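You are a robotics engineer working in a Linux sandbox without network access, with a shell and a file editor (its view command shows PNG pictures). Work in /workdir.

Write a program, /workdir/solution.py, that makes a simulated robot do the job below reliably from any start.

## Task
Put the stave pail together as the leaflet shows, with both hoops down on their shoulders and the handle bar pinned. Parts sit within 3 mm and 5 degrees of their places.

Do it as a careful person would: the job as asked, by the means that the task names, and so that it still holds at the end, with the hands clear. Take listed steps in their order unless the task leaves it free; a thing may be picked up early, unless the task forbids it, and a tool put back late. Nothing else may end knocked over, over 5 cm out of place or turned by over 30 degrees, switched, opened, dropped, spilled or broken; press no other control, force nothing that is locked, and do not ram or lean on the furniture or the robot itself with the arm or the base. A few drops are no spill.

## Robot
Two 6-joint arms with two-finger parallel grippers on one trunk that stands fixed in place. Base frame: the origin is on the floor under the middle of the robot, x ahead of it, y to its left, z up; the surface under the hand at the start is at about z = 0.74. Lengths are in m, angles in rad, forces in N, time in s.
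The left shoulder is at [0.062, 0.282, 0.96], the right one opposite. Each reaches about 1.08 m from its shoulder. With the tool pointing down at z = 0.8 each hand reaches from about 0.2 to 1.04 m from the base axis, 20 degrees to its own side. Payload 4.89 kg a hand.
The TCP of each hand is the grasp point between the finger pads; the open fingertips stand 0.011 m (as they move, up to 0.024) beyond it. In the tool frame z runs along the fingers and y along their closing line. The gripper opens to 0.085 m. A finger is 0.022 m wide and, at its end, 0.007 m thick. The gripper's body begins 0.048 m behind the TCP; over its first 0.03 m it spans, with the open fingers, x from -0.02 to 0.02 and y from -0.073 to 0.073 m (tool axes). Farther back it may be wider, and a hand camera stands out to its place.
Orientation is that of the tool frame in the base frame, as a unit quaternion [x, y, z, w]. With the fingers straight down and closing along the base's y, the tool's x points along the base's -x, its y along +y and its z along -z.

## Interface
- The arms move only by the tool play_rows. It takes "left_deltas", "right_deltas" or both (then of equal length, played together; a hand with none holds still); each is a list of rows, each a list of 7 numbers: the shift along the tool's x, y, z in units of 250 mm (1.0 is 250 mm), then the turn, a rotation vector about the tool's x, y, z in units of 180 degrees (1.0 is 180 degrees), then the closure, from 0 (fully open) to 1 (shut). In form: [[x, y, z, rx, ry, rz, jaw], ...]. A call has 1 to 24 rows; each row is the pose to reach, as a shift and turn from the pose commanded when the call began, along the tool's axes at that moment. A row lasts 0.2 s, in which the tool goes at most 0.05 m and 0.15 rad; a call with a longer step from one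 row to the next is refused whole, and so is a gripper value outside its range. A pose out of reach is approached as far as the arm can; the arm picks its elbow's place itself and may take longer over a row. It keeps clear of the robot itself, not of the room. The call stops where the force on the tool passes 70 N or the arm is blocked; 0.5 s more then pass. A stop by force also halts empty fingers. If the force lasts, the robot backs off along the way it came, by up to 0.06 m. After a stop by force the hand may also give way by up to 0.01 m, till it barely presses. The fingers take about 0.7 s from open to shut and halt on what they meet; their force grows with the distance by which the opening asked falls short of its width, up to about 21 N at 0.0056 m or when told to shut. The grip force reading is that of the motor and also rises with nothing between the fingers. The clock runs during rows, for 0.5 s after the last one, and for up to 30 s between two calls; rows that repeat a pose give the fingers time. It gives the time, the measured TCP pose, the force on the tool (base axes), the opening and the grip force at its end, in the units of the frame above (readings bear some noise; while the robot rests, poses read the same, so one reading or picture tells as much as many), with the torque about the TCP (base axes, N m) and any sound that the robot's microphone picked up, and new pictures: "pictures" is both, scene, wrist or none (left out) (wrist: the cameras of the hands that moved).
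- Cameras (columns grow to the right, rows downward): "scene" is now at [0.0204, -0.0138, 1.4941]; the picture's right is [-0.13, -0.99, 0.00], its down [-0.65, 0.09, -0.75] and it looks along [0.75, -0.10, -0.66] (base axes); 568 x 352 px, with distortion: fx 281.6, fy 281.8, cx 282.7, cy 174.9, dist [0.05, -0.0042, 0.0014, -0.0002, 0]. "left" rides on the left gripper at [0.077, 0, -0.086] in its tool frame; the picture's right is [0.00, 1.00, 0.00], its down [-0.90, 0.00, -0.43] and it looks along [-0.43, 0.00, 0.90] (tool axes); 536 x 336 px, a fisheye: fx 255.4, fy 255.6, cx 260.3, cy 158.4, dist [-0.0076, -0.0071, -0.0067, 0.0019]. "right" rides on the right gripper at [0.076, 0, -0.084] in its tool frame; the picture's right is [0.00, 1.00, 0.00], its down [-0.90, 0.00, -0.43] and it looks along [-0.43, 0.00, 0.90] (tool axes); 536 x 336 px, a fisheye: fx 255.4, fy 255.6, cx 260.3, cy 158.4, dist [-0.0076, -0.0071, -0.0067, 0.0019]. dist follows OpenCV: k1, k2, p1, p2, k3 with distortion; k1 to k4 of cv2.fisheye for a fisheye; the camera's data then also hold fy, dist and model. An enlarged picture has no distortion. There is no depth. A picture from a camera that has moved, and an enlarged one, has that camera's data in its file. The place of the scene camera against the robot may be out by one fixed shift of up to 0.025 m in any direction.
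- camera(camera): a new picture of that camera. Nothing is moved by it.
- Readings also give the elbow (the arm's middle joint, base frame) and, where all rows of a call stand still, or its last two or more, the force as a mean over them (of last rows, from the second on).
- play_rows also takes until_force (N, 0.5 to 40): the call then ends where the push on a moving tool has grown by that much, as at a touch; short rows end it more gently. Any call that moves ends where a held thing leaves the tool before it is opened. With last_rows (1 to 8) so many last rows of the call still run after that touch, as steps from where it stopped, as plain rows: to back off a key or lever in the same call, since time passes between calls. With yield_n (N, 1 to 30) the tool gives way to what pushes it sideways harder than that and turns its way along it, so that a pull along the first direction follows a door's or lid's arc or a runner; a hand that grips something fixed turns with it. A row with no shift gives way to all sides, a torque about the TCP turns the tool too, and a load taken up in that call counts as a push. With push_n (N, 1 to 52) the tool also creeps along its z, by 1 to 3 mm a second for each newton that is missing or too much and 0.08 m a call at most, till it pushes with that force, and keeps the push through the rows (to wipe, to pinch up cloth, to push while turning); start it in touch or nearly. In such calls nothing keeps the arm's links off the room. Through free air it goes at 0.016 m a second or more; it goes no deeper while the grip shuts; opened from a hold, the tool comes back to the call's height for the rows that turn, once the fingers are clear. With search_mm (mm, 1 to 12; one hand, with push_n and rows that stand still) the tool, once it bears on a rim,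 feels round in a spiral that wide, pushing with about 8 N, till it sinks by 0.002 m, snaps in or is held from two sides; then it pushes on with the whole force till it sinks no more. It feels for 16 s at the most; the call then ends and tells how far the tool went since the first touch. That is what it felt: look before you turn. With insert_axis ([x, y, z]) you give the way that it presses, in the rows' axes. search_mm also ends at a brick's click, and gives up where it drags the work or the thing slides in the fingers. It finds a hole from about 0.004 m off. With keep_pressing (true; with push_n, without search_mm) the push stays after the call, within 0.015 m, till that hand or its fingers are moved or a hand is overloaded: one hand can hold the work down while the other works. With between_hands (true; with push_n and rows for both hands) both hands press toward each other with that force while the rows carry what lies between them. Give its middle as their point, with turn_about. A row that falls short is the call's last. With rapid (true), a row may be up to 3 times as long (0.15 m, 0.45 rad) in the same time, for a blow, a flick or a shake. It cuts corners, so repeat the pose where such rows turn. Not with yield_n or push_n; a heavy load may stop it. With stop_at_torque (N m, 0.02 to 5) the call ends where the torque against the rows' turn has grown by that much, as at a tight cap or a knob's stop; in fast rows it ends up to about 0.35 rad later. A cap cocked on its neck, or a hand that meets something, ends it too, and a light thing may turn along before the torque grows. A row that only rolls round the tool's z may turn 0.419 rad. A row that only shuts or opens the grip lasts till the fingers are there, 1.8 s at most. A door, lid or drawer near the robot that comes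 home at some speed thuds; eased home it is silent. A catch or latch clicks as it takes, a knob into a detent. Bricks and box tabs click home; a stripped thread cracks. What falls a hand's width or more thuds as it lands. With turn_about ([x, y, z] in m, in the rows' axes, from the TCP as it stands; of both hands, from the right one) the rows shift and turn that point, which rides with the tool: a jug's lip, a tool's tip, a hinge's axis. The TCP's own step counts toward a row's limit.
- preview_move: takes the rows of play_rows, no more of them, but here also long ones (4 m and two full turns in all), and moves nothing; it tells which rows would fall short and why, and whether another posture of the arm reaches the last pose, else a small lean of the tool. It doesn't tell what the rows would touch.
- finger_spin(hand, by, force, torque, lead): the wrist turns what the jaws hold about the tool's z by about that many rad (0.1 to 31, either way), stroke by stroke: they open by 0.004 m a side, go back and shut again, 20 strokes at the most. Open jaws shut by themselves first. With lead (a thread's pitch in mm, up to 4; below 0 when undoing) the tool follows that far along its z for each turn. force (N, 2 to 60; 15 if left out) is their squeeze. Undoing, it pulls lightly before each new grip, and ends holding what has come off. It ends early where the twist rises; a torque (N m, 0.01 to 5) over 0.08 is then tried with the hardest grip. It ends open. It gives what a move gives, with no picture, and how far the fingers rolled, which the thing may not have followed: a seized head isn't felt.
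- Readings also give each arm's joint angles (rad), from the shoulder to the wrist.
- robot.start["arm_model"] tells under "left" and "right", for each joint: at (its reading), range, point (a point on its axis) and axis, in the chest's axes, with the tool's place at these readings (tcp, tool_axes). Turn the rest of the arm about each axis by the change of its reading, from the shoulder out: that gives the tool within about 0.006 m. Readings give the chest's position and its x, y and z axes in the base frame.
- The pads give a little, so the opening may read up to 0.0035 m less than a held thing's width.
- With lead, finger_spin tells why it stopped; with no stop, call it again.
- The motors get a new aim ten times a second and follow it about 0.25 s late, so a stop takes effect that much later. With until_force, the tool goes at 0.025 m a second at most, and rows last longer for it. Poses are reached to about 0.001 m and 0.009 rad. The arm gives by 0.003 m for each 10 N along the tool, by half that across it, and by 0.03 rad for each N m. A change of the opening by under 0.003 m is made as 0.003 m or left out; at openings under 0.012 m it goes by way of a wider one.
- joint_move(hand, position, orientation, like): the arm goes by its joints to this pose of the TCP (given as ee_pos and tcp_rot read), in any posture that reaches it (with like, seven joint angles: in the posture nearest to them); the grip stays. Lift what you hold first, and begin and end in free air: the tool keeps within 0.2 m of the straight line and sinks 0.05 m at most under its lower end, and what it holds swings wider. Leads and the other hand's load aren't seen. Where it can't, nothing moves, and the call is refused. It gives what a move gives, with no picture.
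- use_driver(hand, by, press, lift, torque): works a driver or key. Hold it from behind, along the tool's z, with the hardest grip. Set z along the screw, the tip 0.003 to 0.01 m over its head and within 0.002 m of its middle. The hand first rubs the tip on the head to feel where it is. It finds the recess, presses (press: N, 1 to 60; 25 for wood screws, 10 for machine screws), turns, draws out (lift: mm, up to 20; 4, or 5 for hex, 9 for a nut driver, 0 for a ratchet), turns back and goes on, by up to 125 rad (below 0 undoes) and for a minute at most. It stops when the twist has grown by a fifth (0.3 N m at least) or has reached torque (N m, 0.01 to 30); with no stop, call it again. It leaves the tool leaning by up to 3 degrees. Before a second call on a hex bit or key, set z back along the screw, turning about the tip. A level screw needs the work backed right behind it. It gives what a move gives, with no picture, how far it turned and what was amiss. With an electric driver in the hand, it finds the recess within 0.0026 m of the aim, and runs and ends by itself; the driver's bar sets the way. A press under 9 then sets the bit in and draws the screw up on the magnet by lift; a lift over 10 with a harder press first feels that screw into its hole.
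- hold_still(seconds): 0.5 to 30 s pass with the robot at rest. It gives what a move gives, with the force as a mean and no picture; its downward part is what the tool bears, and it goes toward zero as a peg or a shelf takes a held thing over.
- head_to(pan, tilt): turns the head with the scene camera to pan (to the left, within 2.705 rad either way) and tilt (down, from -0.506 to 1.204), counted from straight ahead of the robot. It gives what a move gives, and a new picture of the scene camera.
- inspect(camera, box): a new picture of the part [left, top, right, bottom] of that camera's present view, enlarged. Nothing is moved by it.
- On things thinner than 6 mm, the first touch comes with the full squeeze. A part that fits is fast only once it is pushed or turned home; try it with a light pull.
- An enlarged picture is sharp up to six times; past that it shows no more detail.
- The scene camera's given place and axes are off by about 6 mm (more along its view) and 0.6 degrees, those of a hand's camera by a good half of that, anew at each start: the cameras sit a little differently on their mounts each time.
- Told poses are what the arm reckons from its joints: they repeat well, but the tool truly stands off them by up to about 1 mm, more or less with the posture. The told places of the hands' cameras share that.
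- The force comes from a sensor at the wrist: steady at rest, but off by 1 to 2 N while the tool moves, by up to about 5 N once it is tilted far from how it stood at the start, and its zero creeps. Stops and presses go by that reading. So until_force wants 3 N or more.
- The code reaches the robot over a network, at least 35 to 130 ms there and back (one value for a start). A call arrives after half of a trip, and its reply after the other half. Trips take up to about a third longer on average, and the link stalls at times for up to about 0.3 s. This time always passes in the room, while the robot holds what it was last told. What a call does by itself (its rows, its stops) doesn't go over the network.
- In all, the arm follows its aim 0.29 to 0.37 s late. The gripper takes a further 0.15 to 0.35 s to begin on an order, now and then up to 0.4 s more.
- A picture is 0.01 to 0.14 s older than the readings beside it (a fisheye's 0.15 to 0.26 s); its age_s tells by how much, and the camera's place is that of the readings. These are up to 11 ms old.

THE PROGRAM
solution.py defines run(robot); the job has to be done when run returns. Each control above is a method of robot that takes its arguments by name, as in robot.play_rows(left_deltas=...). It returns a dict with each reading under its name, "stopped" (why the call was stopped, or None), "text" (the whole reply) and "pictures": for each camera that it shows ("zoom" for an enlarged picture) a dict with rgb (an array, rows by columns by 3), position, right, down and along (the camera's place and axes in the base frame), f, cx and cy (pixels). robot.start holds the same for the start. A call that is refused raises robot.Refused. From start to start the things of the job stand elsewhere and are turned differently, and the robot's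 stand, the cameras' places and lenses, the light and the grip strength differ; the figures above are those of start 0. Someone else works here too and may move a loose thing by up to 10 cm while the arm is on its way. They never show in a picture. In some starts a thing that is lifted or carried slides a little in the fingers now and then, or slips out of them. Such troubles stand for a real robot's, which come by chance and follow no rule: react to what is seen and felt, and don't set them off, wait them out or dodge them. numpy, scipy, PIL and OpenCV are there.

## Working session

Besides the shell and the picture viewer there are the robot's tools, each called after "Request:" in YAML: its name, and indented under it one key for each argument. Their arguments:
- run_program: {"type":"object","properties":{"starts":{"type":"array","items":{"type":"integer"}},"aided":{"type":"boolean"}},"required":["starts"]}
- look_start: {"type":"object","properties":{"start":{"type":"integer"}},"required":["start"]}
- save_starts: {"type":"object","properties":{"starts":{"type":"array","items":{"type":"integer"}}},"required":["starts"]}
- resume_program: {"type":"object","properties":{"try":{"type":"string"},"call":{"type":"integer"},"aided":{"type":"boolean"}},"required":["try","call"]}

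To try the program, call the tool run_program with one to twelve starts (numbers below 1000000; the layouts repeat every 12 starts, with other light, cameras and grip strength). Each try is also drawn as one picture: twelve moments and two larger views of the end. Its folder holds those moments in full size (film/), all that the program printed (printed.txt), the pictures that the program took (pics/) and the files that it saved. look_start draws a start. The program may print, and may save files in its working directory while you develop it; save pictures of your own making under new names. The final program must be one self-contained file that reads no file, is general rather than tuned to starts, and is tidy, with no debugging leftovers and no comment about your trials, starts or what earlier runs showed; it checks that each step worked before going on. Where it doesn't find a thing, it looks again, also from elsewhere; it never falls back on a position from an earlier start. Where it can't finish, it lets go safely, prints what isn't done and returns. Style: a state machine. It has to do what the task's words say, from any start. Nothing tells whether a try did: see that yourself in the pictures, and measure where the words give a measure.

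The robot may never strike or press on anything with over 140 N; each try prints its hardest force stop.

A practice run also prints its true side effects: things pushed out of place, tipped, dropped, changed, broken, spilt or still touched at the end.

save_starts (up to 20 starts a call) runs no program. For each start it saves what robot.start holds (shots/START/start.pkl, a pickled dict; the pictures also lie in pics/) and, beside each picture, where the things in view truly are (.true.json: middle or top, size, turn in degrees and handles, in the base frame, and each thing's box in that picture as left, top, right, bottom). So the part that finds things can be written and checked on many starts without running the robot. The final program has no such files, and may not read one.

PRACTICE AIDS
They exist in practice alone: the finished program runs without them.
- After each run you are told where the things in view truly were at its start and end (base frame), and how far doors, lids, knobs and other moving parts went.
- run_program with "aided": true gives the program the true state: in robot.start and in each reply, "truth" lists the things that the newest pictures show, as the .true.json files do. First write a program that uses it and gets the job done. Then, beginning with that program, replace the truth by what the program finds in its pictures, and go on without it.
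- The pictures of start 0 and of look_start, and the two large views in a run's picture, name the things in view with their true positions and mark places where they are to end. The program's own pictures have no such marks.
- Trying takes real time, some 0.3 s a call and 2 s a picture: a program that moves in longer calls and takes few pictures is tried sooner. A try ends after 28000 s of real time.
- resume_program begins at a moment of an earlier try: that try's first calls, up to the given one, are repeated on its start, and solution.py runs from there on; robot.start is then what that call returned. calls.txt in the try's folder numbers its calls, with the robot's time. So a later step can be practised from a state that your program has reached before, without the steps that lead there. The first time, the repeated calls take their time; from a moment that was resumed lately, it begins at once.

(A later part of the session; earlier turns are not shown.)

```bash
cd /workdir; cat runs/031_start24/log.txt | cut -c1-400; sed -n 380,703p src/h_job.py
```

```text
[('short stave', [0.859, -0.025, 0.748], 3.0, 90)]
   closed 156 0.0 [-1.4 -0.1 -0.3]
gap 0.01751062761112099 [[-1.  0.  0.]
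 [ 0.  1.  0.]
 [ 0.  0. -1.]]
   stop 159 stopped in row 12 (right hand): touch; the commanded pose now lies on the row's line, as f r [-0.8 -0.2  0.7] [ 0.8551 -0.0253  0.7767]
touch True [ 0.8551 -0.0253  0.7767] [-0.8 -0.2  0.7] [('short stave', [0.859, -0.025, 0.748], 3.0, 90)]
drag None [ 0.8408 -0.0254  0.7768] [ 1.2 -0.5  3.4] [('short stave', [0.845, -0.025, 0.748], 3.0, 90)]
drag None [ 0.8257 -0.0249  0.7766] [1.  0.  3.1] [('short stave', [0.83, -0.024, 0.748], 3.0, 90)]
drag None [ 0.8113 -0.0248  0.7768] [ 1.4 -0.2  5.2] [('short stave', [0.815, -0.024, 0.748], 3.0, 90)]
up [('short stave', [0.815, -0.025, 0.748], 3.0, 90)]
        if kind == "bar":
            holds = plan_holds(self.world, self.rig.arms, self.pail.parts[0], brace_grasps())
            seats = [Seat(kind, seat.way, hold.cost, hold) for seat in seats for hold in holds]
        return seats

    def set_aside(self, things):
        """The state that gets one of the things into the open: by lifting it, by lifting what is in its way, or by a push."""
        world, arms = self.world, self.rig.arms
        self.clearings += 1
        if self.clearings > CLEARINGS:
            return None
        self.plan = plan_lift(world, arms, things)
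        for thing in [] if self.plan else things:
            beside = cKDTree(thing.skin)
            crowd = [t for t in self.loose(*GRASPS) if t is not thing and beside.query(t.skin[::5])[0].min() < 0.08]
            if not self.plan and crowd and plan_lift(world, arms, [thing], crowd):
                needed = [t for t in crowd if not plan_lift(world, arms, [thing], [other for other in crowd if other is not t])]
                self.plan = plan_lift(world, arms, needed or crowd)
        if self.plan:
            self.after_parking = self.clear_site
            return self.pick
        self.plan = next(filter(None, (plan_shove(world, arms, thing) for thing in things)), None)
        return self.plan and self.shove

    # ---- states

    def survey(self):
        rig, world = self.rig, self.world
        if self.setbacks > SETBACKS:
            return self.finish
        if world.things:
            self.go_home()
        else:
            rig.aim_head(0.8 * EX + world.table_z * EZ)
            world.table = find_table(list(rig.lenses.values()), world.table_z)
        views = []
        for aside in (0.0, -0.05):
            views += self.tour(aside)
            if not world.things:
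                world.table = find_table(views, world.table_z)
            survey = Survey(world, views, self.pail.members if self.pail else ())
            survey.update()
            if not survey.missing(*GRASPS):
                break
        if survey.missing("bottom"):
            raise Trouble("the pail's bottom is not found")
        bottom = world.of_kind("bottom")[0]
        if not self.pail or self.pail.bottom is not bottom:
            self.pail = Pail(bottom)
        self.pail.take_stock(world)
        place_camera(world, [rig.aim_head(bottom.middle)], (30, 20, 12, 8, 5, 4), 0.018 * np.array([0 * EX, EX, -EX, EY, -EY]))
        tiles = [bottom.middle + cuboid((-0.15, 0.15), (y - 0.12, y + 0.12), (0, 0.15)) for y in (-0.25, 0, 0.25)]
        place_camera(world, [view for tile in tiles for view in rig.zoom("scene", tile)], (5, 3, 2, 1.5))
        return self.clear_site

    def clear_site(self):
        """Parts go aside that lie where the pail is to stand, or that it would hem in."""
        world, arms, pail = self.world, self.rig.arms, self.pail
        shift = np.zeros(3) if pail.parts else plan_site(world, arms, pail.bottom)
        future = pail.imagined(world, shift)
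        parts = self.loose(*GRASPS)
        for part in parts:
            skin = part.skin - pail.bottom.T[:3, 3]
            distance = np.min([np.linalg.norm((skin - t * shift)[:, :2], axis=1) for t in (0, 0.5, 1)], 0)
            in_the_way = (distance < RIM + 0.008).any() if shift.any() else (distance[skin[:, 2] > RIM_TOP] < RIM).any()
            if not in_the_way and distance.min() < RIM + 0.08:
                now, later = plan_lift(world, arms, [part], parts), plan_lift(future, arms, [part])
                in_the_way = now and (not later or later.cost > now.cost + 3)
            state = in_the_way and self.set_aside([part])
            if state:
                return state
        return self.draw_bottom if shift.any() else self.choose

    def draw_bottom(self):
        world, arms, bottom = self.world, self.rig.arms, self.pail.bottom
        shift = plan_site(world, arms, bottom)
        near_side = [g for g in GRASPS["bottom"] if unit((bottom.T @ g.T)[:2, 3] - bottom.middle[:2]) @ unit(shift[:2]) > 0.7]
        ahead = Space(world, [bottom])
        for hold in plan_holds(world, arms, bottom, near_side):
            if min(ahead.hand_gap(shifted(hold.stance.T, t * shift), 0.015) for t in (0.5, 1)) > 4 * MM:
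                self.arm, hold.opening = hold.arm, 11 * MM
                self.make_room(hold.arm)
                self.take_hold(hold)
                self.rig.feel(hold.arm, shifted(hold.arm.T, shift), force=12)
                self.release(hold.arm)
                return self.inspect
        return self.choose

    def choose(self):
        kind, _ = self.pail.next_step()
        if not kind:
            return self.finish
        if not self.loose(kind):
            raise Trouble(f"no {NAMES[kind]} is found")
        seats = self.seats()
        if not seats:
            raise Trouble(f"there is no way to fit the {NAMES[kind]}")
        self.plan, self.after_parking = plan_fetch(self.world, self.rig.arms, self.loose(kind), seats), None
        if self.plan:
            return self.pick
        state = self.set_aside(self.loose(kind))
        if not state:
            raise Trouble(f"no {NAMES[kind]} can be reached")
        return state

    def pick(self):
        arm, thing, grasp = self.plan.arm, self.plan.thing, self.plan.grasp
        self.arm, self.retries = arm, 0
        self.make_room(arm)
        arm.opening = self.plan.opening
        T = thing.T @ grasp.T
        self.travel(arm, self.stand_off(arm, T, -T[:3, 2], (0.05, 0.08, 0.11, 0.14)))
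        self.measure_loose(arm, thing)
        thing.misses.append(thing.T @ grasp.T)
        if np.dot(gap(thing.T @ grasp.T, T), (1, 0.02)) > 6 * MM:
            thing.misses.pop()
            return self.clear_site
        self.grasp(arm, thing, grasp)
        self.rig.withdraw(arm, self.stand_off(arm, arm.T, EZ, (0.03, 0.06, 0.1, 0.14)))
        self.measure_load(arm)
        return self.park if self.after_parking else self.carry if grasp.final else self.hand_over

    def park(self):
        arm, thing = self.arm, self.arm.load
        self.make_room(arm)
        parking = plan_parking(self.world, arm, self.pail.bottom.middle)
        if not parking:
            raise Trouble(f"there is no room to set the {NAMES[thing.kind]} down")
        self.travel(arm, shifted(parking.T, 0.05 * EZ))
        self.rig.slide(arm, shifted(parking.T, 0.025 * EZ))
        self.rig.feel(arm, shifted(parking.T, -2 * MM * EZ))
        self.release(arm, 0.02)
        thing.T = shifted(thing.T, (self.world.table_z - thing.skin[:, 2].min()) * EZ)
        if self.after_parking != self.survey:
            self.measure_loose(arm, thing)
        return self.after_parking

    def shove(self):
        arm, T = self.plan.arm, self.plan.T
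        self.make_room(arm)
        self.rig.set_jaws(arm, 0.0)
        self.travel(arm, self.stand_off(arm, T, EZ, (0.06, 0.1, 0.14)))
        self.rig.slide(arm, shifted(T, 0.04 * EZ))
        if self.rig.feel(arm, T):
            raise Trouble(f"the fingers met something behind the {NAMES[self.plan.thing.kind]}")
        self.rig.feel(arm, shifted(T, self.plan.shift), force=6)
        clear = shifted(arm.T, -4 * MM * unit(self.plan.shift))
        self.world.things.remove(self.plan.thing)
        self.rig.withdraw(arm, clear, self.stand_off(arm, clear, EZ, (0.06, 0.1, 0.14)))
        return self.survey

    def hand_over(self):
        giver, taker, thing = self.arm, self.rig.other(self.arm), self.arm.load
        x = self.world.table[0, 0] + 0.15
        places = [np.array([x, self.pail.bottom.T[1, 3] + y, self.world.table_z + 0.28]) for y in (-0.17, 0.17)]
        relay = plan_relay(self.world, giver, taker, self.seats(), places)
        if not relay:
            raise Trouble(f"there is no way to hand the {NAMES[thing.kind]} over")
        self.travel(giver, giver.holding(relay.held))
        taker.opening = relay.grasp.width + 20 * MM
        self.travel(taker, backed(thing.T @ relay.grasp.T, 0.06))
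        self.measure_load(giver)
        self.grasp(taker, thing, relay.grasp)
        taker.trail, giver.load, self.arm = [], None, taker
        self.rig.set_jaws(giver, giver.width + 12 * MM)
        self.rig.withdraw(giver, backed(giver.T, 0.06))
        self.make_room(taker)
        self.measure_load(taker)
        return self.carry

    def carry(self):
        arm = self.arm
        seating = plan_seat(Space(self.world, [arm.load]), arm, arm.load.shape, inv(arm.grip), arm.width, self.seats())
        if not seating:
            raise Trouble(f"the {NAMES[arm.load.kind]} can't be fitted as it is held")
        self.slot, self.helper = seating.seat.name, seating.seat.helper
        self.way = inv(self.pail.place(self.slot)) @ seating.seat.way
        self.travel(arm, self.goal(0))
        self.measure_load(arm, with_pail=True)
        if np.dot(gap(arm.T, self.goal(0)), (1, 0.15)) > 8 * MM:
            return self.retry(f"the {NAMES[arm.load.kind]} has shifted in the hand")
        self.rig.slide(arm, self.goal(0), step=0.01)
        return {"wide": self.lay_hoop, "narrow": self.lay_hoop, "bar": self.thread_bar, "pin": self.set_pin}.get(self.slot, self.set_stave)

    def goal(self, k):
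        return self.arm.holding(self.pail.place(self.slot) @ self.way[k])

    def set_stave(self):
        self.rig.feel(self.arm, self.goal(1), shifted(self.goal(2), -2 * MM * EZ), force=6)
        return self.let_go() if self.is_down() else self.retry("the stave is not down in the groove")

    def let_go(self, play=RELEASE):
        part = self.arm.load
        self.pail.parts[self.slot] = part
        self.release(self.arm, play)
        part.T = self.pail.place(self.slot) if self.slot not in ("bar", "pin") else part.T
        return self.inspect

    def inspect(self):
        pail = self.pail
        self.measure_pail(self.look(self.arm, pail.points[::4] if "wide" in pail.parts else pail.landmarks("short"), pail.points))
        for part in pail.parts.values():
            if part.score < FAINT and part.visible > 60:
                raise Trouble(f"a {NAMES[part.kind]} is not in its place")
        if len(pail.parts) > self.progress:
            self.progress, self.setbacks = len(pail.parts), 0
        self.slot = max(pail.staves, key=pail.stray, default=None)
        if pail.staves and pail.stray(self.slot) > (ASTRAY if pail.between_steps else ASKEW) and self.mendings < MENDINGS:
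            self.mendings += 1
            return self.spread if self.slot in LONG_SLOTS and "wide" in pail.parts else self.straighten
        return self.choose

    def straighten(self):
        stave = self.pail.parts[self.slot]
        holds = plan_holds(self.world, self.rig.arms, stave, crown_grasps(stave.kind))
        if not holds:
            return self.choose
        self.arm = holds[0].arm
        self.make_room(self.arm)
        self.take_hold(holds[0])
        self.set_upright(self.arm)
        return self.let_go()

    def spread(self):
        """Under the hoops one long stave follows the other, so both are set upright together."""
        holds = [plan_holds(self.world, self.rig.arms, self.pail.parts[slot], brace_grasps()) for slot in LONG_SLOTS]
        pairs = [(a, b) for a, b in itertools.product(*holds) if a.stance.leaves_room(b.arm, b.stance.T, OPEN, 0.012)]
        if not pairs:
            return self.straighten
        pair = min(pairs, key=lambda pair: pair[0].cost + pair[1].cost)
        self.make_room(pair[0].arm)
        for hold in pair:
            self.take_hold(hold)
        for arm in self.rig.arms:
            self.set_upright(arm)
        for arm in self.rig.arms:
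            self.release(arm)
        return self.inspect

    def lay_hoop(self):
        arm = self.arm
        if self.rig.feel(arm, self.goal(1), force=5):
            return self.retry("the hoop meets the long staves")
        self.measure_load(arm, with_pail=True)
        if self.rig.feel(arm, self.goal(1), self.goal(2), force=5) and arm.T[2, 3] > self.goal(2)[2, 3] + 2 * MM:
            return self.retry("the hoop meets the short staves")
        return self.let_go(37 * MM)

    def thread_bar(self):
        arm = self.arm
        self.take_hold(self.helper)
        self.set_upright(self.helper.arm)
        self.rig.slide(arm, self.goal(1), step=0.01)
        self.measure_bar()
        start, end = (self.pail.bar_pose() @ self.way[k] for k in (1, 2))
        self.rig.slide(arm, arm.holding(start), step=0.005)
        if self.rig.feel(arm, arm.holding(end @ pose(-7 * MM * EX)), force=9 + 2 * self.retries):
            return self.retry("the handle bar sticks")
        return self.seat_bar

    def seat_bar(self):
        """Push the bar on till its head bears on the braced stave."""
        arm, helper, bar = self.arm, self.rig.other(self.arm), self.arm.load
        for force in (6, 12):
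            self.rig.feel(arm, shifted(arm.T, 0.013 * bar.T[:3, 0]), force=force, step=1.2 * MM)
            self.measure_bar()
            if (inv(self.pail.place("bar")) @ bar.T)[0, 3] > -1.5 * MM:
                self.let_go()
                self.set_upright(helper)
                self.release(helper)
                return self.inspect
        return self.retry("the handle bar stops short")

    def set_pin(self):
        arm = self.arm
        self.rig.slide(arm, self.goal(1), step=0.01)
        self.measure_load(arm, with_pail=True)
        self.rig.slide(arm, self.goal(1), step=0.005)
        self.rig.feel(arm, shifted(self.goal(2), -1 * MM * EZ), force=5 + self.retries, step=0.003)
        self.measure_load(arm, with_pail=True)
        return self.let_go() if self.is_down() else self.retry("the pin is not down in its hole")

    def recover(self):
        """Back out the way the hands came, let go of the pail, and put down what is still held."""
        members = self.pail.members if self.pail else []
        for arm in sorted(self.rig.arms, key=lambda arm: (arm.load is not None) + (arm.load in members)):
            if arm.load in members:
                self.release(arm)
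            elif arm.trail:
                self.rig.withdraw(arm, *arm.trail[::-1])
        for arm in self.rig.arms:
            if arm.load and (self.find_load(arm, self.look(arm, arm.load.skin[::20])) or arm.width > 4 * MM):
                self.arm, self.after_parking = arm, self.survey
                return self.park
            if arm.load:
                self.world.things.remove(arm.load)
                arm.load = None
        return self.survey

    def finish(self):
        self.go_home()
        return self.report()

    def abandon(self):
        """Lower what is held till it rests, let go and rise."""
        for arm in self.rig.arms:
            with contextlib.suppress(Trouble):
                if arm.load:
                    self.rig.feel(arm, shifted(arm.T, (self.world.table_z - arm.load.skin[:, 2].min()) * EZ))
                    self.rig.set_jaws(arm, arm.width + RELEASE)
                self.rig.feel(arm, shifted(arm.T, max(0.0, self.world.table_z + TALLEST - arm.T[2, 3]) * EZ), force=10)
        return self.report()

    def report(self):
        missing = [NAMES[kind] for kind, slots in STEPS for slot in slots if not self.pail or slot not in self.pail.parts]
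        askew = [NAMES[part.kind] for slot, part in self.pail.parts.items() if self.pail.stray(slot) > ASKEW] if self.pail else []
        if missing or askew:
            print(f"Not done. Not fitted: {', '.join(missing) or 'none'}. Askew: {', '.join(askew) or 'none'}.")
        else:
            print("The pail is together.")


def run(robot):
    Job(robot).run()
```

```bash
cd /workdir; cat src/f_grasp.py
```

```text
from e_motion import *  # dev

# ------------------------------------------------------------------- grasps

class Grasp:
    """The tool's pose in a part's frame. With a `final` grasp the part can be put in its place."""

    def __init__(self, tip, along, closing, width, cost, final):
        self.T = pose(tip - along * fingertip(width), np.column_stack([np.cross(closing, along), closing, along]))
        self.width, self.cost, self.final = width, cost, final


def both_ways(tip, along, closing, width, cost, final=False):
    return [Grasp(np.asarray(tip, float), along, side * closing, width, cost, final) for side in (1, -1)]


def degrees(*angles):
    return [math.radians(a) * side for a in angles for side in ((1, -1) if a else (1,))]


BALANCE = {kind: 0.455 * length for kind, length in STAVE_LENGTH.items()}


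def width_grasps(kind):
    """From edge to edge of a stave. The skew ones suit a stave that lies rolled against something."""
    grasps = []
    for z in np.array([8, 22, 55, 70, 100, 130, 165] if kind == "long" else [8, 20, 30, 55, 65, 108]) * MM:
        outline = layers((stave_outline(STAVE_RADII[np.searchsorted(SHOULDERS, z)]), z))
        for skew, face in itertools.product(degrees(0, 10, 20, 30, 40), (1, -1)):
            closing, down = heading(skew), face * heading(skew + math.pi / 2)
            touches = outline[[np.argmin(outline @ closing), np.argmax(outline @ closing)]]
            width, slant = np.ptp(touches @ closing), np.ptp(touches @ down)
            depths = [7, 4.5, 2.5] if skew else [10, 7, 4.5, 2.5] + [0.8, -1.5] * (face > 0)
            for lean, deep in itertools.product(degrees(0, 20) if skew else degrees(0, 15, 30, 45), np.array(depths) * MM):
                tip = touches.mean(0) + (slant / 2 + deep - 11 * MM * abs(math.sin(lean))) * down
                cost = 12 * abs(z - BALANCE[kind]) + lean ** 2 + 150 * max(7 * MM - deep, 0) + 120 * slant + 2 * abs(skew)
                grasps += both_ways(tip, down * math.cos(lean) + EZ * math.sin(lean), closing, width, cost)
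    return grasps


def stave_grasps(kind):
    top, long = STAVE_LENGTH[kind], kind == "long"
    thick = STAVE_RADII - APOTHEM
    grasps = width_grasps(kind)
    for tilt in degrees(0, 15, 30, 45, 60, 75, 90):
        along = np.array([math.sin(tilt), 0, -math.cos(tilt)])
        reach = (15 if long else 13 - 3 * abs(math.sin(2 * tilt))) * MM
        for aside in np.array([0, 4, -4, 8, -8]) * MM:
            centre = np.array([aside, thick[2] / 2, top - (22 if long else 14) * MM])
            grasps += both_ways(centre + reach * along, along, EY, thick[2], 1.2 * tilt ** 2 + 50 * abs(aside), True)
    for lean in degrees(0, 15, 30, 45):
        along = np.array([0, math.sin(lean), -math.cos(lean)])
        grasps += both_ways([0, 5 * MM, top - 12 * MM] + 10 * MM * along, along, EX, 38 * MM, 1 + lean ** 2)
    for lean in degrees(0, 15, 30, 45, 60, 90, 120, 135, 150, 165) + [math.pi]:
        along = np.array([math.cos(lean), 0, math.sin(lean)])
        for section, z in enumerate(np.array([20, 65, 106][:2 + long]) * MM):
            for deep in np.array([12, 4, -4]) * MM:
                if math.sin(lean) > -0.8 and (abs(math.sin(lean)) < 0.6 or section == 0):
                    cost = 12 * abs(z - BALANCE[kind]) + 50 * (12 * MM - deep)
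                    grasps += both_ways([0, thick[section] / 2, z] + deep * along, along, EY, thick[section], cost)
    return grasps


def crown_grasps(kind):
    """Shallow grasps on the top of a stave that stands in the pail."""
    thick, grasps = STAVE_RADII[2] - APOTHEM, []
    for tilt in degrees(0, 15, 30):
        along = np.array([math.sin(tilt), 0, -math.cos(tilt)])
        tip = [0, thick / 2, STAVE_LENGTH[kind] - 10.5 * MM + 9 * MM * abs(math.sin(tilt))]
        grasps += both_ways(tip, along, EY, thick, 4 * tilt ** 2)
    return grasps


def brace_grasps():
    """Across the top of a long stave in the pail, clear of the bar and of a hand on the bar's head."""
    grasps = []
    for lean in degrees(20, 30, 45):
        along, across = np.array([[0, math.sin(lean), -math.cos(lean)], [0, math.cos(lean), math.sin(lean)]])
        corner = STAVE_LENGTH["long"] * EZ + np.array([0, 11, -18] if lean > 0 else [0, 18, -24]) * MM
        grasps += both_ways(corner - 11 * MM * across, along, EX, 38 * MM, 0.0)
    return grasps


PINCH = {"wide": 11 * MM, "narrow": 9 * MM}


def rim_grasps(radius, height, depth, faces):
    grasps = []
    for out in map(heading, np.arange(24) * math.pi / 12):
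        for face in faces:
            for tilt in degrees(0, 20):
                along = -face * EZ * math.cos(tilt) + np.cross(EZ, out) * math.sin(tilt)
                z = height / 2 + face * (height / 2 - depth + 11 * MM * abs(math.sin(tilt)))
                grasps += both_ways((radius - MM) * out + z * EZ, along, out, 2 * MM, 8 * tilt ** 2, True)
    return grasps


def bar_grasps():
    grasps = []
    for face in (1, -1):
        for tilt in np.radians([0, 10, 20, 30]):
            along = np.array([math.sin(tilt), 0, -face * math.cos(tilt)])
            z = -face * (4.7 * MM - 11 * MM * math.sin(tilt))
            x = BAR_NECK - 3.5 * MM - 11 * MM * math.cos(tilt)
            grasps += both_ways([x, 0, z], along, EY, 30 * MM, 5 * tilt ** 2, True)
    for closing, down in ((EY, EZ), (EY, -EZ), (EZ, EY), (EZ, -EY)):
        for tilt in degrees(0, 30):
            for x in (0.0, -0.03, 0.03, 0.06):
                tip = x * EX + (4.5 * MM - 11 * MM * abs(math.sin(tilt))) * down
                grasps += both_ways(tip, down * math.cos(tilt) + EX * math.sin(tilt), closing, BAR_SIDE,
                                    10 * abs(x) + tilt ** 2)
    return grasps


def pin_grasps():
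    grasps = []
    for out in map(heading, np.arange(24) * math.pi / 12):
        closing = np.cross(EZ, out)
        grasps += both_ways((PIN_SHAFT + 15 * MM) * EZ, -EZ, closing, 2 * PIN_HEAD_R, 0.0, True)
        for tilt, deep in itertools.product(np.radians([35, 45, 55, 65, 75]), (5.2 * MM, 4 * MM)):
            tip = (11 * MM * math.cos(tilt) - deep) * out + (PIN_SHAFT + 3 * MM + 11 * MM * math.sin(tilt)) * EZ
            grasps += both_ways(tip, -out * math.sin(tilt) - EZ * math.cos(tilt), closing, 2 * PIN_HEAD_R,
                                300 * (5.2 * MM - deep), True)
    return grasps


GRASPS = {kind: stave_grasps(kind) for kind in STAVE_LENGTH}
GRASPS.update({kind: rim_grasps(*HOOPS[kind], PINCH[kind], (1, -1)) for kind in HOOPS})
GRASPS.update(bottom=rim_grasps(RIM, RIM_TOP, 8 * MM, (1,)), bar=bar_grasps(), pin=pin_grasps())


# ------------------------------------------------------------------ planning

class Seat:
    """A place for a part, the poses by which it gets there from free air, and how the other hand has to help."""

    def __init__(self, name, way, cost=0.0, helper=None):
        self.name, self.way, self.cost, self.helper = name, np.array(way), cost, helper


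class Choice:
    def __init__(self, cost, **fields):
        self.cost = cost
        self.__dict__.update(fields)


def cheapest(options, examine, bound=math.inf, patience=40):
    """The best choice among (least cost, option) pairs, which `examine` turns into a choice or into None."""
    best = None
    for floor, option in sorted(options, key=lambda pair: pair[0]):
        patience -= best is not None
        if floor >= bound or patience < 0:
            break
        choice = examine(option)
        if choice and floor + choice.cost < bound:
            best = choice
            bound = best.cost = floor + choice.cost
    return best


def tightness(clearance):
    """What a small clearance costs."""
    return math.inf if clearance < 1.2 * MM else max(0.0, 7 * MM - clearance) ** 2 / (3 * MM) ** 2


def strain(q):
    """What awkward postures cost: a nearly straight elbow, a wrist near its limits."""
    over = lambda value, limit: np.maximum(value - limit, 0)
    return (3 * over(-q[..., 2], -0.5) + over(np.abs(q[..., 4] - math.pi / 2), 0.5) + 0.04 * np.abs(q[..., 5])
            + 2 * over(np.abs(q[..., 5]), 2.8) + over(np.abs(q[..., 1] + q[..., 2] - q[..., 3]), 0.8))


def backed(T, distance):
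    return T @ pose(-distance * EZ)


def covered(space, thing):
    """Whether something lies on the thing."""
    near = space.points[space.tree.query_ball_point(thing.middle, thing.shape.radius + 0.03)]
    near = near[near[:, 2] > thing.skin[:, 2].min() + 0.008]
    lifted = [thing.shape.depths(apply(inv(shifted(thing.T, up * EZ)), near)).min(1) for up in (0, 0.006, 0.014, 0.03)]
    return ((np.min(lifted[1:], 0) < -2.5 * MM) & (lifted[0] > -1.5 * MM)).sum() > 5


def pick_options(world, arm, thing, grasps):
    """The grasps that the arm reaches from above, with what they cost."""
    if not grasps:
        return []
    T = thing.T @ np.reshape([g.T for g in grasps], (-1, 4, 4))
    q, ok = arm.kin.inverse(T)
    ok &= (T[:, 2, 2] < -0.3) & arm.kin.inverse(backed(T, 0.05))[1] & arm.kin.inverse(pose(0.03 * EZ) @ T)[1]
    pads = np.array([[11 * MM, g.width / 2 + 11 * MM, fingertip(g.width + 8 * MM)] for g in grasps])
    ok &= T[:, 2, 3] - (np.abs(T[:, 2, :3]) * pads).sum(1) > world.table_z
    cost = strain(q) + 1.5 * (1 + T[:, 2, 2]) + sum(2.0 * (np.abs(T - miss).max((1, 2)) < 0.2) for miss in thing.misses)
    return [(cost[k] + grasps[k].cost, grasps[k]) for k in np.nonzero(ok)[0]]


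def examine_pick(space, arm, thing, grasp):
    T = thing.T @ grasp.T
    corners = apply(T, np.vstack([gripper_corners(grasp.width + play) for play in (0, 8 * MM)]))
    if space.world.room_gaps(corners).min() < 1.0 * MM:
        return None
    closed = min(space.hand_gap(T, grasp.width, 7 * MM), space.hand_gap(shifted(T, 0.025 * EZ), grasp.width, 7 * MM))
    if closed < 1.2 * MM or space.arm_gaps(arm.kin, arm.joints(T), OPEN)[0] < 0.012:
        return None

    def examine(play):
        gaps = [space.hand_gap(backed(T, back), grasp.width + play, 7 * MM) for back in (0, 0.02, 0.05)]
        if space.world.room_gaps(apply(T, gripper_corners(grasp.width + play))).min() < 1.3 * MM:
            return None
        return Choice(tightness(min(closed, *gaps)), arm=arm, thing=thing, grasp=grasp, opening=grasp.width + play)

    return cheapest([(0.0, 20 * MM), (0.3, 13 * MM), (1.5, 8 * MM)], examine)


class Stance:
    """An arm imagined at a pose."""

    def __init__(self, arm, T, width):
        self.arm, self.T, self.width = arm, T, width
        self.balls = arm_balls(arm.kin.forward(arm.joints(T))[1])[0]
        self.space = Space(World(), beside=self)

    def leaves_room(self, arm, T, width, least=3 * MM):
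        return (arm is not self.arm and self.space.arm_gaps(arm.kin, arm.joints(T), width)[0] > 0.015
                and self.space.hand_gap(T, width) > least and self.space.hand_gap(backed(T, 0.04), width) > 2 * least)


def plan_holds(world, arms, thing, grasps):
    """All ways to take hold of a thing where it stands, best first."""
    space, holds = Space(world, [thing] + [arm.load for arm in arms]), []
    for arm in arms:
        for cost, grasp in pick_options(world, arm, thing, grasps):
            hold = examine_pick(space, arm, thing, grasp)
            if hold and hold.cost < math.inf:
                hold.cost += cost
                hold.stance = Stance(arm, thing.T @ grasp.T, grasp.width)
                holds.append(hold)
    return sorted(holds, key=lambda hold: hold.cost)


RELEASE = 9 * MM


def plan_seat(space, arm, shape, grip, width, seats, bound=math.inf):
    """The best seat for a part that the tool holds with the pose `grip` in the part's frame."""
    def examine(seat):
        tools = seat.way @ grip
        if seat.helper and not all(seat.helper.stance.leaves_room(arm, T, width) for T in tools[::-1]):
            return None
        if space.load_gap(shape, seat.way[0]) < 6 * MM:
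            return None
        if space.arm_gaps(arm.kin, arm.kin.inverse(tools)[0], width).min() < 0.012:
            return None
        gaps = [space.hand_gap(T, width, 7 * MM) for T in tools[:-1]]
        gaps += [space.hand_gap(backed(tools[-1], back), width + RELEASE, 7 * MM) for back in (0, 0.03)]
        gaps.append(space.world.room_gaps(apply(tools[-1], gripper_corners(width))).min() + 4 * MM)
        return Choice(tightness(min(gaps)) / 2, seat=seat)

    options = []
    ends = np.array([[seat.way[0] @ grip, seat.way[-1] @ grip, backed(seat.way[-1] @ grip, 0.04)] for seat in seats])
    q, ok = arm.kin.inverse(ends)
    for seat, rows, fine in zip(seats, q.reshape(-1, 3, 6), ok.reshape(-1, 3)):
        if fine.all() and np.ptp(rows, axis=0).max() < 1.0:
            options.append((seat.cost + strain(rows).max(), seat))
    return cheapest(options, examine, bound, 8)


def hands_apart(giving, taking):
    """The least clearance between two grippers on one part, as the second comes and the first leaves."""
    near = gripper_skin(round(giving.width / MM) + 10)
    gaps = [gripper_gaps(apply(inv(backed(taking.T, a)) @ backed(giving.T, b), near[::3]), taking.width + 20 * MM).min()
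            for a, b in ((0, 0), (0.04, 0), (0, 0.04))]
    return min(gaps)


def takers(space, arm, thing, seats):
    """The final grasps with which the arm could seat the thing, best first."""
    found = []
    for grasp in sorted((g for g in GRASPS[thing.kind] if g.final), key=lambda g: g.cost):
        if len(found) >= 12:
            break
        seating = plan_seat(space, arm, thing.shape, grasp.T, grasp.width, seats)
        if seating:
            found.append((grasp.cost + seating.cost, grasp))
    return sorted(found, key=lambda pair: pair[0])


RELAY = 4.0


def plan_fetch(world, arms, things, seats):
    """The best thing to take next, with which arm and grasp, be it straight to a seat or by way of the other hand."""
    best = None
    spaces = {thing: Space(world, [thing]) for thing in things}
    things = [thing for thing in things if not covered(spaces[thing], thing)]
    for relay, thing, arm in itertools.product((False, True), things, arms):
        space, bound = spaces[thing], best.cost if best else math.inf
        options = pick_options(world, arm, thing, [g for g in GRASPS[thing.kind] if g.final != relay])
        least = min(seat.cost for seat in seats)
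        options = [(cost + relay * RELAY + least, grasp) for cost, grasp in options if cost + relay * RELAY + least < bound]
        seconds = takers(space, arms[1 - arms.index(arm)], thing, seats) if relay and options else []

        def examine(grasp):
            pick = examine_pick(space, arm, thing, grasp)
            if pick and relay:
                rest = next((cost for cost, second in seconds if hands_apart(grasp, second) > 8 * MM), math.inf)
            else:
                seating = pick and plan_seat(space, arm, thing.shape, grasp.T, grasp.width, seats)
                rest = seating.cost if seating else math.inf
            if pick:
                pick.cost += rest - least
            return pick

        if seconds or not relay:
            best = cheapest(options, examine, bound) or best
    return best


def plan_relay(world, giver, taker, seats, places):
    """Where the giver should hold out its load, and how the taker should grasp it."""
    thing = giver.load
    space = Space(world, [thing])
    giving = Choice(0, T=inv(giver.grip), width=giver.width)
    turns = Rotation.random(1500, random_state=0).as_matrix()
    held = np.array([[pose(place - R @ thing.shape.middle, R) for R in turns] for place in places]).reshape(-1, 4, 4)

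    def postures(arm, T):
        q, ok = arm.kin.inverse(T)
        return q, np.where(ok & arm.kin.inverse(backed(T, 0.07))[1], strain(q) + 2 * (1 + T[:, 2, 2]) ** 2, math.inf)

    first, first_cost = postures(giver, held @ giving.T)
    first_cost += 0.1 * np.abs(first - giver.joints(giver.T)).sum(1)

    def examine(grasp):
        apart = hands_apart(giving, grasp)
        second, second_cost = postures(taker, held @ grasp.T)
        total = first_cost + second_cost
        for k in np.argsort(total)[:40 * (apart > 5 * MM)]:
            if (total[k] < math.inf and space.gaps(giver.kin, first[k], OPEN, apply(giver.grip, thing.shape.sparse))[0] >= MARGIN
                    and space.gaps(taker.kin, second[k], OPEN)[0] >= MARGIN
                    and Stance(giver, held[k] @ giving.T, giver.width).leaves_room(taker, held[k] @ grasp.T, grasp.width)):
                return Choice(total[k] + tightness(apart / 2), held=held[k], grasp=grasp)
        return None

    return cheapest(takers(space, taker, thing, seats), examine, patience=5)


UPSIDES = {"short": [EZ, EY, -EY], "long": [EZ, EY, -EY], "bar": [EZ, -EZ, EY, -EY], "wide": [EZ, -EZ],
           "narrow": [EZ, -EZ], "bottom": [EZ], "pin": [heading(k * math.pi / 12) for k in range(24)]}


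def upside(kind, tool):
    """Of the sides that a part can rest with upward, the one toward a tool with this pose in the part's frame."""
    return min(UPSIDES[kind], key=lambda up: up @ tool[:3, 2])


def plan_lift(world, arms, things, absent=()):
    """The best grasp on any of the things that is only to be set down elsewhere."""
    best = None
    for thing in things:
        space = Space(world, [thing, *absent])
        grasps = [g for g in GRASPS[thing.kind] if upside(thing.kind, g.T) @ g.T[:3, 2] < -0.55]
        for arm in [] if covered(space, thing) else arms:
            examine = functools.partial(examine_pick, space, arm, thing)
            best = cheapest(pick_options(world, arm, thing, grasps), examine, best.cost if best else math.inf) or best
    return best


def plan_parking(world, arm, avoid):
    """The tool's pose at which its load comes to rest in the open, well away from the point to avoid."""
    thing, space = arm.load, Space(world, [arm.load])
    up = upside(thing.kind, inv(arm.grip))
    tool = pose(R=frame(up, np.roll(up, 1) + 0.1).T) @ pose(-thing.shape.middle) @ inv(arm.grip)
    load = apply(arm.grip, thing.shape.sparse)
    lowest = apply(tool, np.vstack([load, *gripper_corners(arm.width)]))[:, 2].min()
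    spots = layers((lattice(world.table + [[0.13], [-0.13]], 0.03), world.table_z))
    room = space.near(spots + 0.02 * EZ, 0.2) - np.linalg.norm(apply(tool, load)[:, :2], axis=1).max()
    costs = (30 * np.maximum(0.08 - room, 0) + 20 * np.maximum(0.28 - np.linalg.norm(spots - avoid, axis=1), 0)
             + 10 * np.maximum(np.linalg.norm((spots - arm.base)[:, :2], axis=1) - 0.66, 0) + np.linalg.norm(spots - thing.middle, axis=1))
    T = np.array([[pose(spot - lowest * EZ, rot(a * EZ)) @ tool for a in np.arange(8) * math.pi / 4] for spot in spots]).reshape(-1, 4, 4)
    q, ok = arm.kin.inverse(T)
    ok &= arm.kin.inverse(pose(0.14 * EZ) @ T)[1]
    costs = np.repeat(costs, 8) + 2 * strain(q)

    def examine(T):
        above = arm.kin.inverse([shifted(T, up * EZ) for up in (0.02, 0.06)])[0]
        free = space.gaps(arm.kin, above, arm.width + 0.02, load)[0].min() > 0.012
        return Choice(0, T=T) if free and min(space.hand_gap(T, OPEN), space.load_gap(thing.shape, T @ arm.grip)) > 0.012 else None

    return cheapest(zip(costs[ok], T[ok]), examine)


def plan_shove(world, arms, thing):
    """A push with the shut fingers after which a lying thing can be lifted."""
    space, skin = Space(world, [thing]), thing.skin
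    firm = Space(world, [t for t in world.things if t is thing or t.kind in HOOPS])
    before = firm.load_gap(thing.shape, thing.T)

    def examine(option):
        arm, T, shift = option
        poses = [shifted(T, d) for d in (0.05 * EZ, 0.02 * EZ, 0, shift / 2, shift)]
        if not arm.reaches(poses) or space.arm_gaps(arm.kin, arm.kin.inverse(poses)[0], 0.0).min() < 0.012:
            return None
        clearance = min(space.hand_gap(T, 0.0, 7 * MM) for T in poses)
        if clearance < 1.5 * MM or min(firm.load_gap(thing.shape, shifted(thing.T, t * shift)) for t in (0.5, 1)) < min(before, 4 * MM):
            return None
        lift = plan_lift(world, arms, [thing.at(shifted(thing.T, shift))], [thing, *world.of_kind(*HOOPS)])
        return lift and Choice(tightness(clearance) + lift.cost, arm=arm, thing=thing, T=T, shift=shift)

    options = []
    for a, height in itertools.product(np.arange(16) * math.pi / 8, (3 * MM, RACK[3] + 2.5 * MM)):
        way, z = heading(a + math.atan2(*thing.T[1::-1, 2])), world.table_z + height
        behind = skin[(np.abs((skin - thing.middle) @ np.cross(EZ, way)) < 0.012) & (skin[:, 2] > z + 2 * MM)]
        if len(behind):
            tip = thing.middle + (((behind - thing.middle) @ way).min() - 0.019) * way
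            for arm, side, length in itertools.product(arms, (1, -1), (0.04, 0.07)):
                T = pose([*tip[:2], z + fingertip(0.0)], frame(-EZ, side * np.cross(EZ, way)))
                options.append((10 * length + strain(arm.joints(T)), (arm, T, length * way)))
    return cheapest(options, examine, patience=12)


FARTHEST = 0.86


def plan_site(world, arms, bottom):
    """The shift that brings the bottom to where both hands reach all round it."""
    space = Space(world, world.of_kind(*GRASPS))
    least = min(space.load_gap(bottom.shape, bottom.T), 8 * MM)

    def cost(shift):
        if min(space.load_gap(bottom.shape, shifted(bottom.T, t * shift)) for t in (0.3, 0.6, 1)) < least:
            return math.inf
        reach = max(np.linalg.norm((bottom.middle + shift - arm.base)[:2]) for arm in arms)
        return 4 * max(reach - FARTHEST, 0) + np.linalg.norm(shift) + 0.03 * shift.any()

    return min([d * heading(a) for d in (0, 0.03, 0.045, 0.06, 0.08) for a in np.radians(range(120, 241, 15))], key=cost)
```

```bash
cd /workdir; cat src/e_motion.py
```

```text
from d_fit import *  # dev

# ---------------------------------------------------------------- the robot

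class Trouble(Exception):
    """A step did not go as planned; looking again may mend it."""


class Arm:
    def __init__(self, side, start):
        chest = pose(start["chest position"], tidy(np.array(start["chest axes"]).T))
        self.side = side
        self.kin = Kinematics(start["arm_model"][side], chest)
        self.base = apply(chest, self.kin.base * self.kin.mirror)
        self.opening = OPEN
        self.load = self.grip = None
        self.trail = []
        self.read(start)

    def read(self, reply):
        value = lambda name: np.array(reply[self.side + "_" + name], float)
        self.T = pose(value("ee_pos"), Rotation.from_quat(value("tcp_rot")).as_matrix())
        self.width, self.force = float(value("gripper_width")), value("force")
        self.balls = arm_balls(self.kin.forward(value("joint angles")[Kinematics.JOINTS])[1])[0]
        if self.load:
            self.load.T = self.T @ self.grip

    def reaches(self, poses):
        return self.kin.inverse(poses)[1].all()

    def joints(self, T):
        return self.kin.inverse(T)[0][0]

    def holding(self, T):
        """The tool pose that brings the load to T."""
        return T @ inv(self.grip)


class Rig:
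    """The robot's controls in terms of poses in the base frame."""

    def __init__(self, robot):
        self.robot = robot
        self.arms = [Arm(side, robot.start) for side in ("left", "right")]
        self.mounts = {"left": Mount(0.004, 0.007), "right": Mount(0.004, 0.007), "scene": Mount(0.02, 0.012)}
        self.lenses = {name: self.view(name, robot.start["pictures"][name]) for name in self.mounts}
        self.lens_poses = {arm.side: inv(arm.T) @ self.lenses[arm.side].told for arm in self.arms}

    def other(self, arm):
        return self.arms[1 - self.arms.index(arm)]

    def absorb(self, reply):
        for arm in self.arms:
            arm.read(reply)
        return reply["stopped"]

    def play(self, arm, poses, **options):
        """Run through the poses and come to rest on the last. Gives the reason of a stop, or None."""
        poses = list(poses) + [poses[-1]]
        for k in range(0, len(poses), 24):
            rows = [[*(d[:3] / 0.25), *(d[3:] / math.pi), 1 - arm.opening / OPEN]
                    for d in (twist(arm.T, T) for T in poses[k:k + 24])]
            try:
                reply = self.robot.play_rows(**{arm.side + "_deltas": np.array(rows).tolist()}, **options)
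            except self.robot.Refused as refusal:
                raise Trouble(f"a move was refused: {refusal}")
            way = [arm.T] + poses[k:k + 24]
            stop = self.absorb(reply)
            arm.trail += way[:np.argmin([np.dot(gap(T, arm.T), (1, 0.1)) for T in way]) + 1]
            if stop:
                return stop
        return None

    def run(self, arm, poses):
        stop = self.play(arm, poses)
        if stop:
            raise Trouble(stop)

    def slide(self, arm, *goals, step=0.02):
        """Straight lines through free air."""
        self.run(arm, straight([arm.T, *goals], step))

    def withdraw(self, arm, *goals):
        """Straight lines out into free air, from where there is no way to retrace."""
        try:
            self.slide(arm, *goals)
        finally:
            arm.trail = []

    def feel(self, arm, *goals, force=4.0, step=0.005):
        """Straight lines that end at a touch. Tells whether there was one."""
        stop = self.play(arm, straight([arm.T, *goals], step), until_force=force)
        if stop and "as much as was asked" not in stop:
            raise Trouble(stop)
        return bool(stop)

    def set_jaws(self, arm, opening):
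        arm.opening = min(opening, OPEN)
        self.play(arm, [arm.T])

    def aim_head(self, target):
        x, y, z = target - self.lenses["scene"].pose[:3, 3]
        reply = self.robot.head_to(pan=math.atan2(y, x), tilt=min(math.atan2(-z, math.hypot(x, y)), 1.2))
        self.absorb(reply)
        return self.picture("scene")

    def view(self, camera, picture):
        return View(picture, self.mounts[camera], [(arm.T, arm.width) for arm in self.arms],
                    [ball for arm in self.arms for ball in zip(arm.balls, 1.15 * BALL_RADII)])

    def picture(self, camera):
        self.lenses[camera] = self.view(camera, self.robot.camera(camera=camera)["pictures"][camera])
        return self.lenses[camera]

    def lens(self, camera):
        """The camera as it now stands, without a new picture."""
        lens = self.lenses[camera]
        for arm in self.arms:
            if arm.side == camera:
                lens.told = arm.T @ self.lens_poses[camera]
        return lens

    def zoom(self, camera, points, margin=0.012):
        """An enlarged picture of what lies round the points: a list of one view, or of none if they are out of sight."""
        lens = self.lens(camera)
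        px = lens.project(points)
        px = px[lens.inside(px) & ((points - lens.pose[:3, 3]) @ lens.pose[:3, 2] > 0)]
        if len(px) < max(1, len(points) // 5):
            return []
        border = margin * lens.focal[0] / np.linalg.norm(points.mean(0) - lens.pose[:3, 3])
        low, high = px.min(0) - border, px.max(0) + border
        half = np.minimum(np.maximum((high - low) / 2, max(high - low) / 3.2), lens.size / 2 - 1)
        half = np.maximum(half, 30)
        centre = np.clip((low + high) / 2, half, lens.size - 1 - half)
        box = np.r_[centre - half, centre + half].round().astype(int).tolist()
        view = self.view(camera, self.robot.inspect(camera=camera, box=box)["pictures"]["zoom"])
        if "gain" in lens.cache:
            view.cache["gain"] = lens.cache["gain"]
        return [view]


def straight(poses, step):
    rows = []
    for A, B in zip(poses, poses[1:]):
        shift, turn = gap(A, B)
        n = max(1, math.ceil(max(shift / step, turn / min(0.12, 6 * step))))
        rows += [between(A, B, k / n) for k in range(1, n + 1)]
    return rows


# ------------------------------------------------------- clearance and routes

class World:
    """What is known of the table and of all that is on it."""

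    def __init__(self):
        self.table_z = 0.74
        self.table = np.array([[0.0, -9.0], [9.0, 9.0]])
        self.things = []
        self.clutter = np.zeros((0, 3))

    def room_gaps(self, pts):
        """Distances to the table top and to the walls behind the table and to its right."""
        return np.minimum(pts[..., 2] - self.table_z,
                          np.minimum(self.table[1, 0] - pts[..., 0], pts[..., 1] - self.table[0, 1]) + 0.05)

    def of_kind(self, *kinds):
        return [t for t in self.things if t.kind in kinds]


MARGIN = 0.025


class Space:
    """The clearance of an arm among the things. `beside` is the other arm, where it is to count."""

    def __init__(self, world, skip=(), beside=None):
        self.world = world
        clouds = [t.skin for t in world.things if t not in skip] + [world.clutter, TRUNK]
        self.balls, self.radii = TRUNK, np.full(len(TRUNK), TRUNK_RADIUS)
        if beside:
            clouds.append(apply(beside.T, gripper_skin(round(beside.width / MM))))
            self.balls, self.radii = np.vstack([TRUNK, beside.balls]), np.r_[self.radii, BALL_RADII]
        self.points = np.vstack(clouds)
        self.tree = cKDTree(self.points, balanced_tree=False, compact_nodes=False)

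    def near(self, pts, cap):
        return np.minimum(self.tree.query(pts, distance_upper_bound=cap)[0], cap)

    def load_gap(self, shape, T, cap=MARGIN):
        return self.near(apply(T, shape.sparse), cap).min()

    def hand_gap(self, T, width, cap=MARGIN):
        """The gripper against the things."""
        local = apply(inv(T), self.points)
        local = local[(local[:, 2] < 0.025 + cap) & (np.abs(local[:, 1]) < 0.075 + cap)
                      & (np.abs(local[:, 0] - 0.023) < 0.08 + cap) & (local[:, 2] > -0.205 - cap)]
        slim = (local[:, 2] > cap - 0.075) & (np.abs(local[:, 0]) > 0.02 + cap)
        return gripper_gaps(local[~slim], width).min(initial=cap)

    def arm_gaps(self, kin, q, width, cap=MARGIN):
        """For rows of joint angles: the links against everything, and the gripper against the robot."""
        T, links = kin.forward(q)
        balls = arm_balls(links)
        gaps = np.minimum(self.near(balls, cap + 0.07), self.world.room_gaps(balls)) - BALL_RADII
        foreign = np.linalg.norm(balls[:, 1:, None] - self.balls, axis=3) - BALL_RADII[1:, None] - self.radii
        robot = np.concatenate([balls[:, :13], np.broadcast_to(self.balls, (len(T),) + self.balls.shape)], 1)
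        hand = gripper_gaps((robot - T[:, None, :3, 3]) @ T[:, :3, :3], width) - np.r_[BALL_RADII[:13], self.radii]
        return np.minimum(np.minimum(gaps.min(1), foreign.min((1, 2))), np.minimum(hand.min(1), cap))

    def gaps(self, kin, q, width, carried=None):
        """For rows of joint angles: the least clearance of all, and the height of the lowest point over the table."""
        T = kin.forward(q)[0]
        place = lambda pts: pts @ T[:, :3, :3].transpose(0, 2, 1) + T[:, None, :3, 3]
        corners = gripper_corners(width)
        body = place(corners.reshape(-1, 3))
        gaps = self.arm_gaps(kin, q, width)
        if carried is not None:
            load = place(carried)
            body = np.concatenate([body, load], 1)
            robot = np.linalg.norm(load[:, ::10, None] - self.balls, axis=3) - self.radii
            gaps = np.minimum(gaps, np.minimum(self.near(load, MARGIN).min(1), robot.min((1, 2))))
        gaps = np.minimum(gaps, self.world.room_gaps(body).min(1))
        radii = np.linalg.norm(corners[:, -1] - corners[:, 0], axis=1) / 2
        rough = (self.near(place(corners.mean(1)), MARGIN + radii.max()) - radii).min(1)
        for k in np.nonzero(rough < gaps)[0]:
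            gaps[k] = min(gaps[k], self.hand_gap(T[k], width))
        return gaps, body[..., 2].min(1) - self.world.table_z


class Route:
    """A way for one arm through free air, made of straight pieces in joint space."""

    CRUISE = 0.15
    WEIGHTS = np.array([3, 3, 2.5, 1.3, 1.3, 1])

    def __init__(self, space, arm, goal):
        self.space, self.arm, self.kin = space, arm, arm.kin
        self.width = arm.width if arm.load else max(arm.width, arm.opening)
        self.carried = apply(arm.grip, arm.load.shape.sparse) if arm.load else None
        self.ends = np.array([arm.T, goal])
        self.joints = self.kin.inverse(self.ends)[0]
        self.end_gaps, self.end_heights = space.gaps(self.kin, self.joints, self.width, self.carried)

    def piece(self, a, b, fineness=0.015):
        T = self.kin.forward(np.linspace(a, b, 7))[0]
        length = sum(max(shift + 0.15 * turn, 0.3 * turn) for shift, turn in map(gap, T, T[1:]))
        return np.linspace(a, b, max(2, math.ceil(length / fineness) + 1))

    def clear(self, q, high, widening):
        """Whether the rows keep the margin; near its ends the way may be as tight and as low as they are."""
        gaps, heights = self.space.gaps(self.kin, q, self.width, self.carried)
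        away = self.kin.forward(q)[0][:, None, :3, 3] - self.ends[:, :3, 3]
        eased = np.minimum(self.end_gaps, np.maximum(self.end_gaps - 3 * MM, 0.6 * self.end_gaps)) - 0.5 * MM
        need = np.minimum((eased + widening * np.linalg.norm(away, axis=2)).min(1), MARGIN - MM)
        floor = (self.end_heights - 0.02 + 1.2 * np.linalg.norm(away[..., :2], axis=2)).min(1)
        return (gaps >= need) & ((heights >= np.minimum(floor, self.CRUISE)) | (not high))

    def waypoints(self, count):
        """The two ends, raised and drawn-in poses near them, and random postures between those."""
        raised = [shifted(T, up * EZ + back * unit((self.arm.base - T[:3, 3]) * [1, 1, 0]))
                  for T in self.ends for up in (0.06, 0.12, 0.2) for back in (0, 0.06, 0.15)]
        raised += [shifted(T, up * EZ + 0.025 * heading(a)) for T in self.ends for up in (0.05, 0.14) for a in range(6)]
        q, ok = self.kin.inverse(raised)
        pool = np.vstack([self.joints, q[ok], self.kin.inverse(home_pose(self.arm))[0]])
        random = np.random.default_rng(count)
        a, b = pool[random.integers(len(pool), size=(2, count))]
        mixed = a + random.random((count, 6)) * (b - a) + random.normal(0, 0.15, (count, 6))
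        back, ok = self.kin.inverse(self.kin.forward(mixed)[0])
        return np.vstack([pool, mixed[ok & (np.abs(back - mixed).max(1) < 0.01)]])

    def blocked(self, a, b, rules):
        """A posture on the piece that is not clear, or None."""
        rows = self.piece(a, b)
        for some in (rows[1::4], rows):
            bad = some[~self.clear(some, *rules)]
            if len(bad):
                return bad[len(bad) // 2]
        return None

    def search(self, count, patience, *rules):
        """Try the shortest chain of waypoints; a blocked piece makes all pieces that pass near there dearer."""
        q = self.waypoints(count)
        q = q[self.clear(q, *rules) | (np.arange(len(q)) < 2)]
        spans = (q - q[:, None]) * self.WEIGHTS
        lengths = np.linalg.norm(spans, axis=2) + 1e-6
        cost, tried = lengths + 0.25, np.eye(len(q), dtype=bool)
        for _ in range(patience):
            before = csgraph.dijkstra(cost, indices=1, return_predecessors=True)[1]
            if before[0] < 0:
                break
            path = [0]
            while path[-1] != 1:
                path.append(before[path[-1]])
            untried = [(a, b) for a, b in zip(path, path[1:]) if not tried[a, b]]
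            if not untried:
                return q[path]
            a, b = untried[-1]
            tried[a, b] = tried[b, a] = True
            bad = self.blocked(q[a], q[b], rules)
            if bad is not None:
                to = ((bad - q) * self.WEIGHTS)[:, None]
                share = np.clip((to * spans).sum(2) / lengths ** 2, 0, 1)[..., None]
                cost += ~tried * np.exp(-((to - share * spans) ** 2).sum(2) / 0.1)
                cost[a, b] = cost[b, a] = 0
        return None

    def rows(self):
        for attempt in ((10, 60, True, 0.08), (20, 80, False, 0.03), (120, 300, False, 0.01)):
            path = self.search(*attempt)
            if path is not None:
                break
        else:
            raise Trouble(f"the {self.arm.side} arm finds no free way")
        rows = []
        for a, b in zip(path, path[1:]):
            q = self.piece(a, b)
            T = self.kin.forward(q)[0]
            gaps = self.space.gaps(self.kin, q, self.width, self.carried)[0]
            steps = np.array(list(map(gap, T, T[1:])))
            pace = np.clip(np.minimum(gaps[1:], gaps[:-1]) / MARGIN, 0.4, 1)
            time = np.r_[0, np.cumsum(np.maximum(steps[:, 0] / 0.042, steps[:, 1] / 0.13) / pace)]
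            marks = np.linspace(0, time[-1], math.ceil(time[-1]) + 1)[1:]
            rows += list(self.kin.forward(a + np.outer(np.interp(marks, time, np.linspace(0, 1, len(q))), b - a))[0])
        return rows[:-1] + [self.ends[1]]


def home_pose(arm):
    """Drawn back and aside, so that the camera sees the middle of the table beside the fingers."""
    return pose([0.46, 0.43 * arm.kin.sign, 1.15], rot(0.3 * arm.kin.sign * EZ) @ rot(-0.2 * EY) @ DOWN)
```

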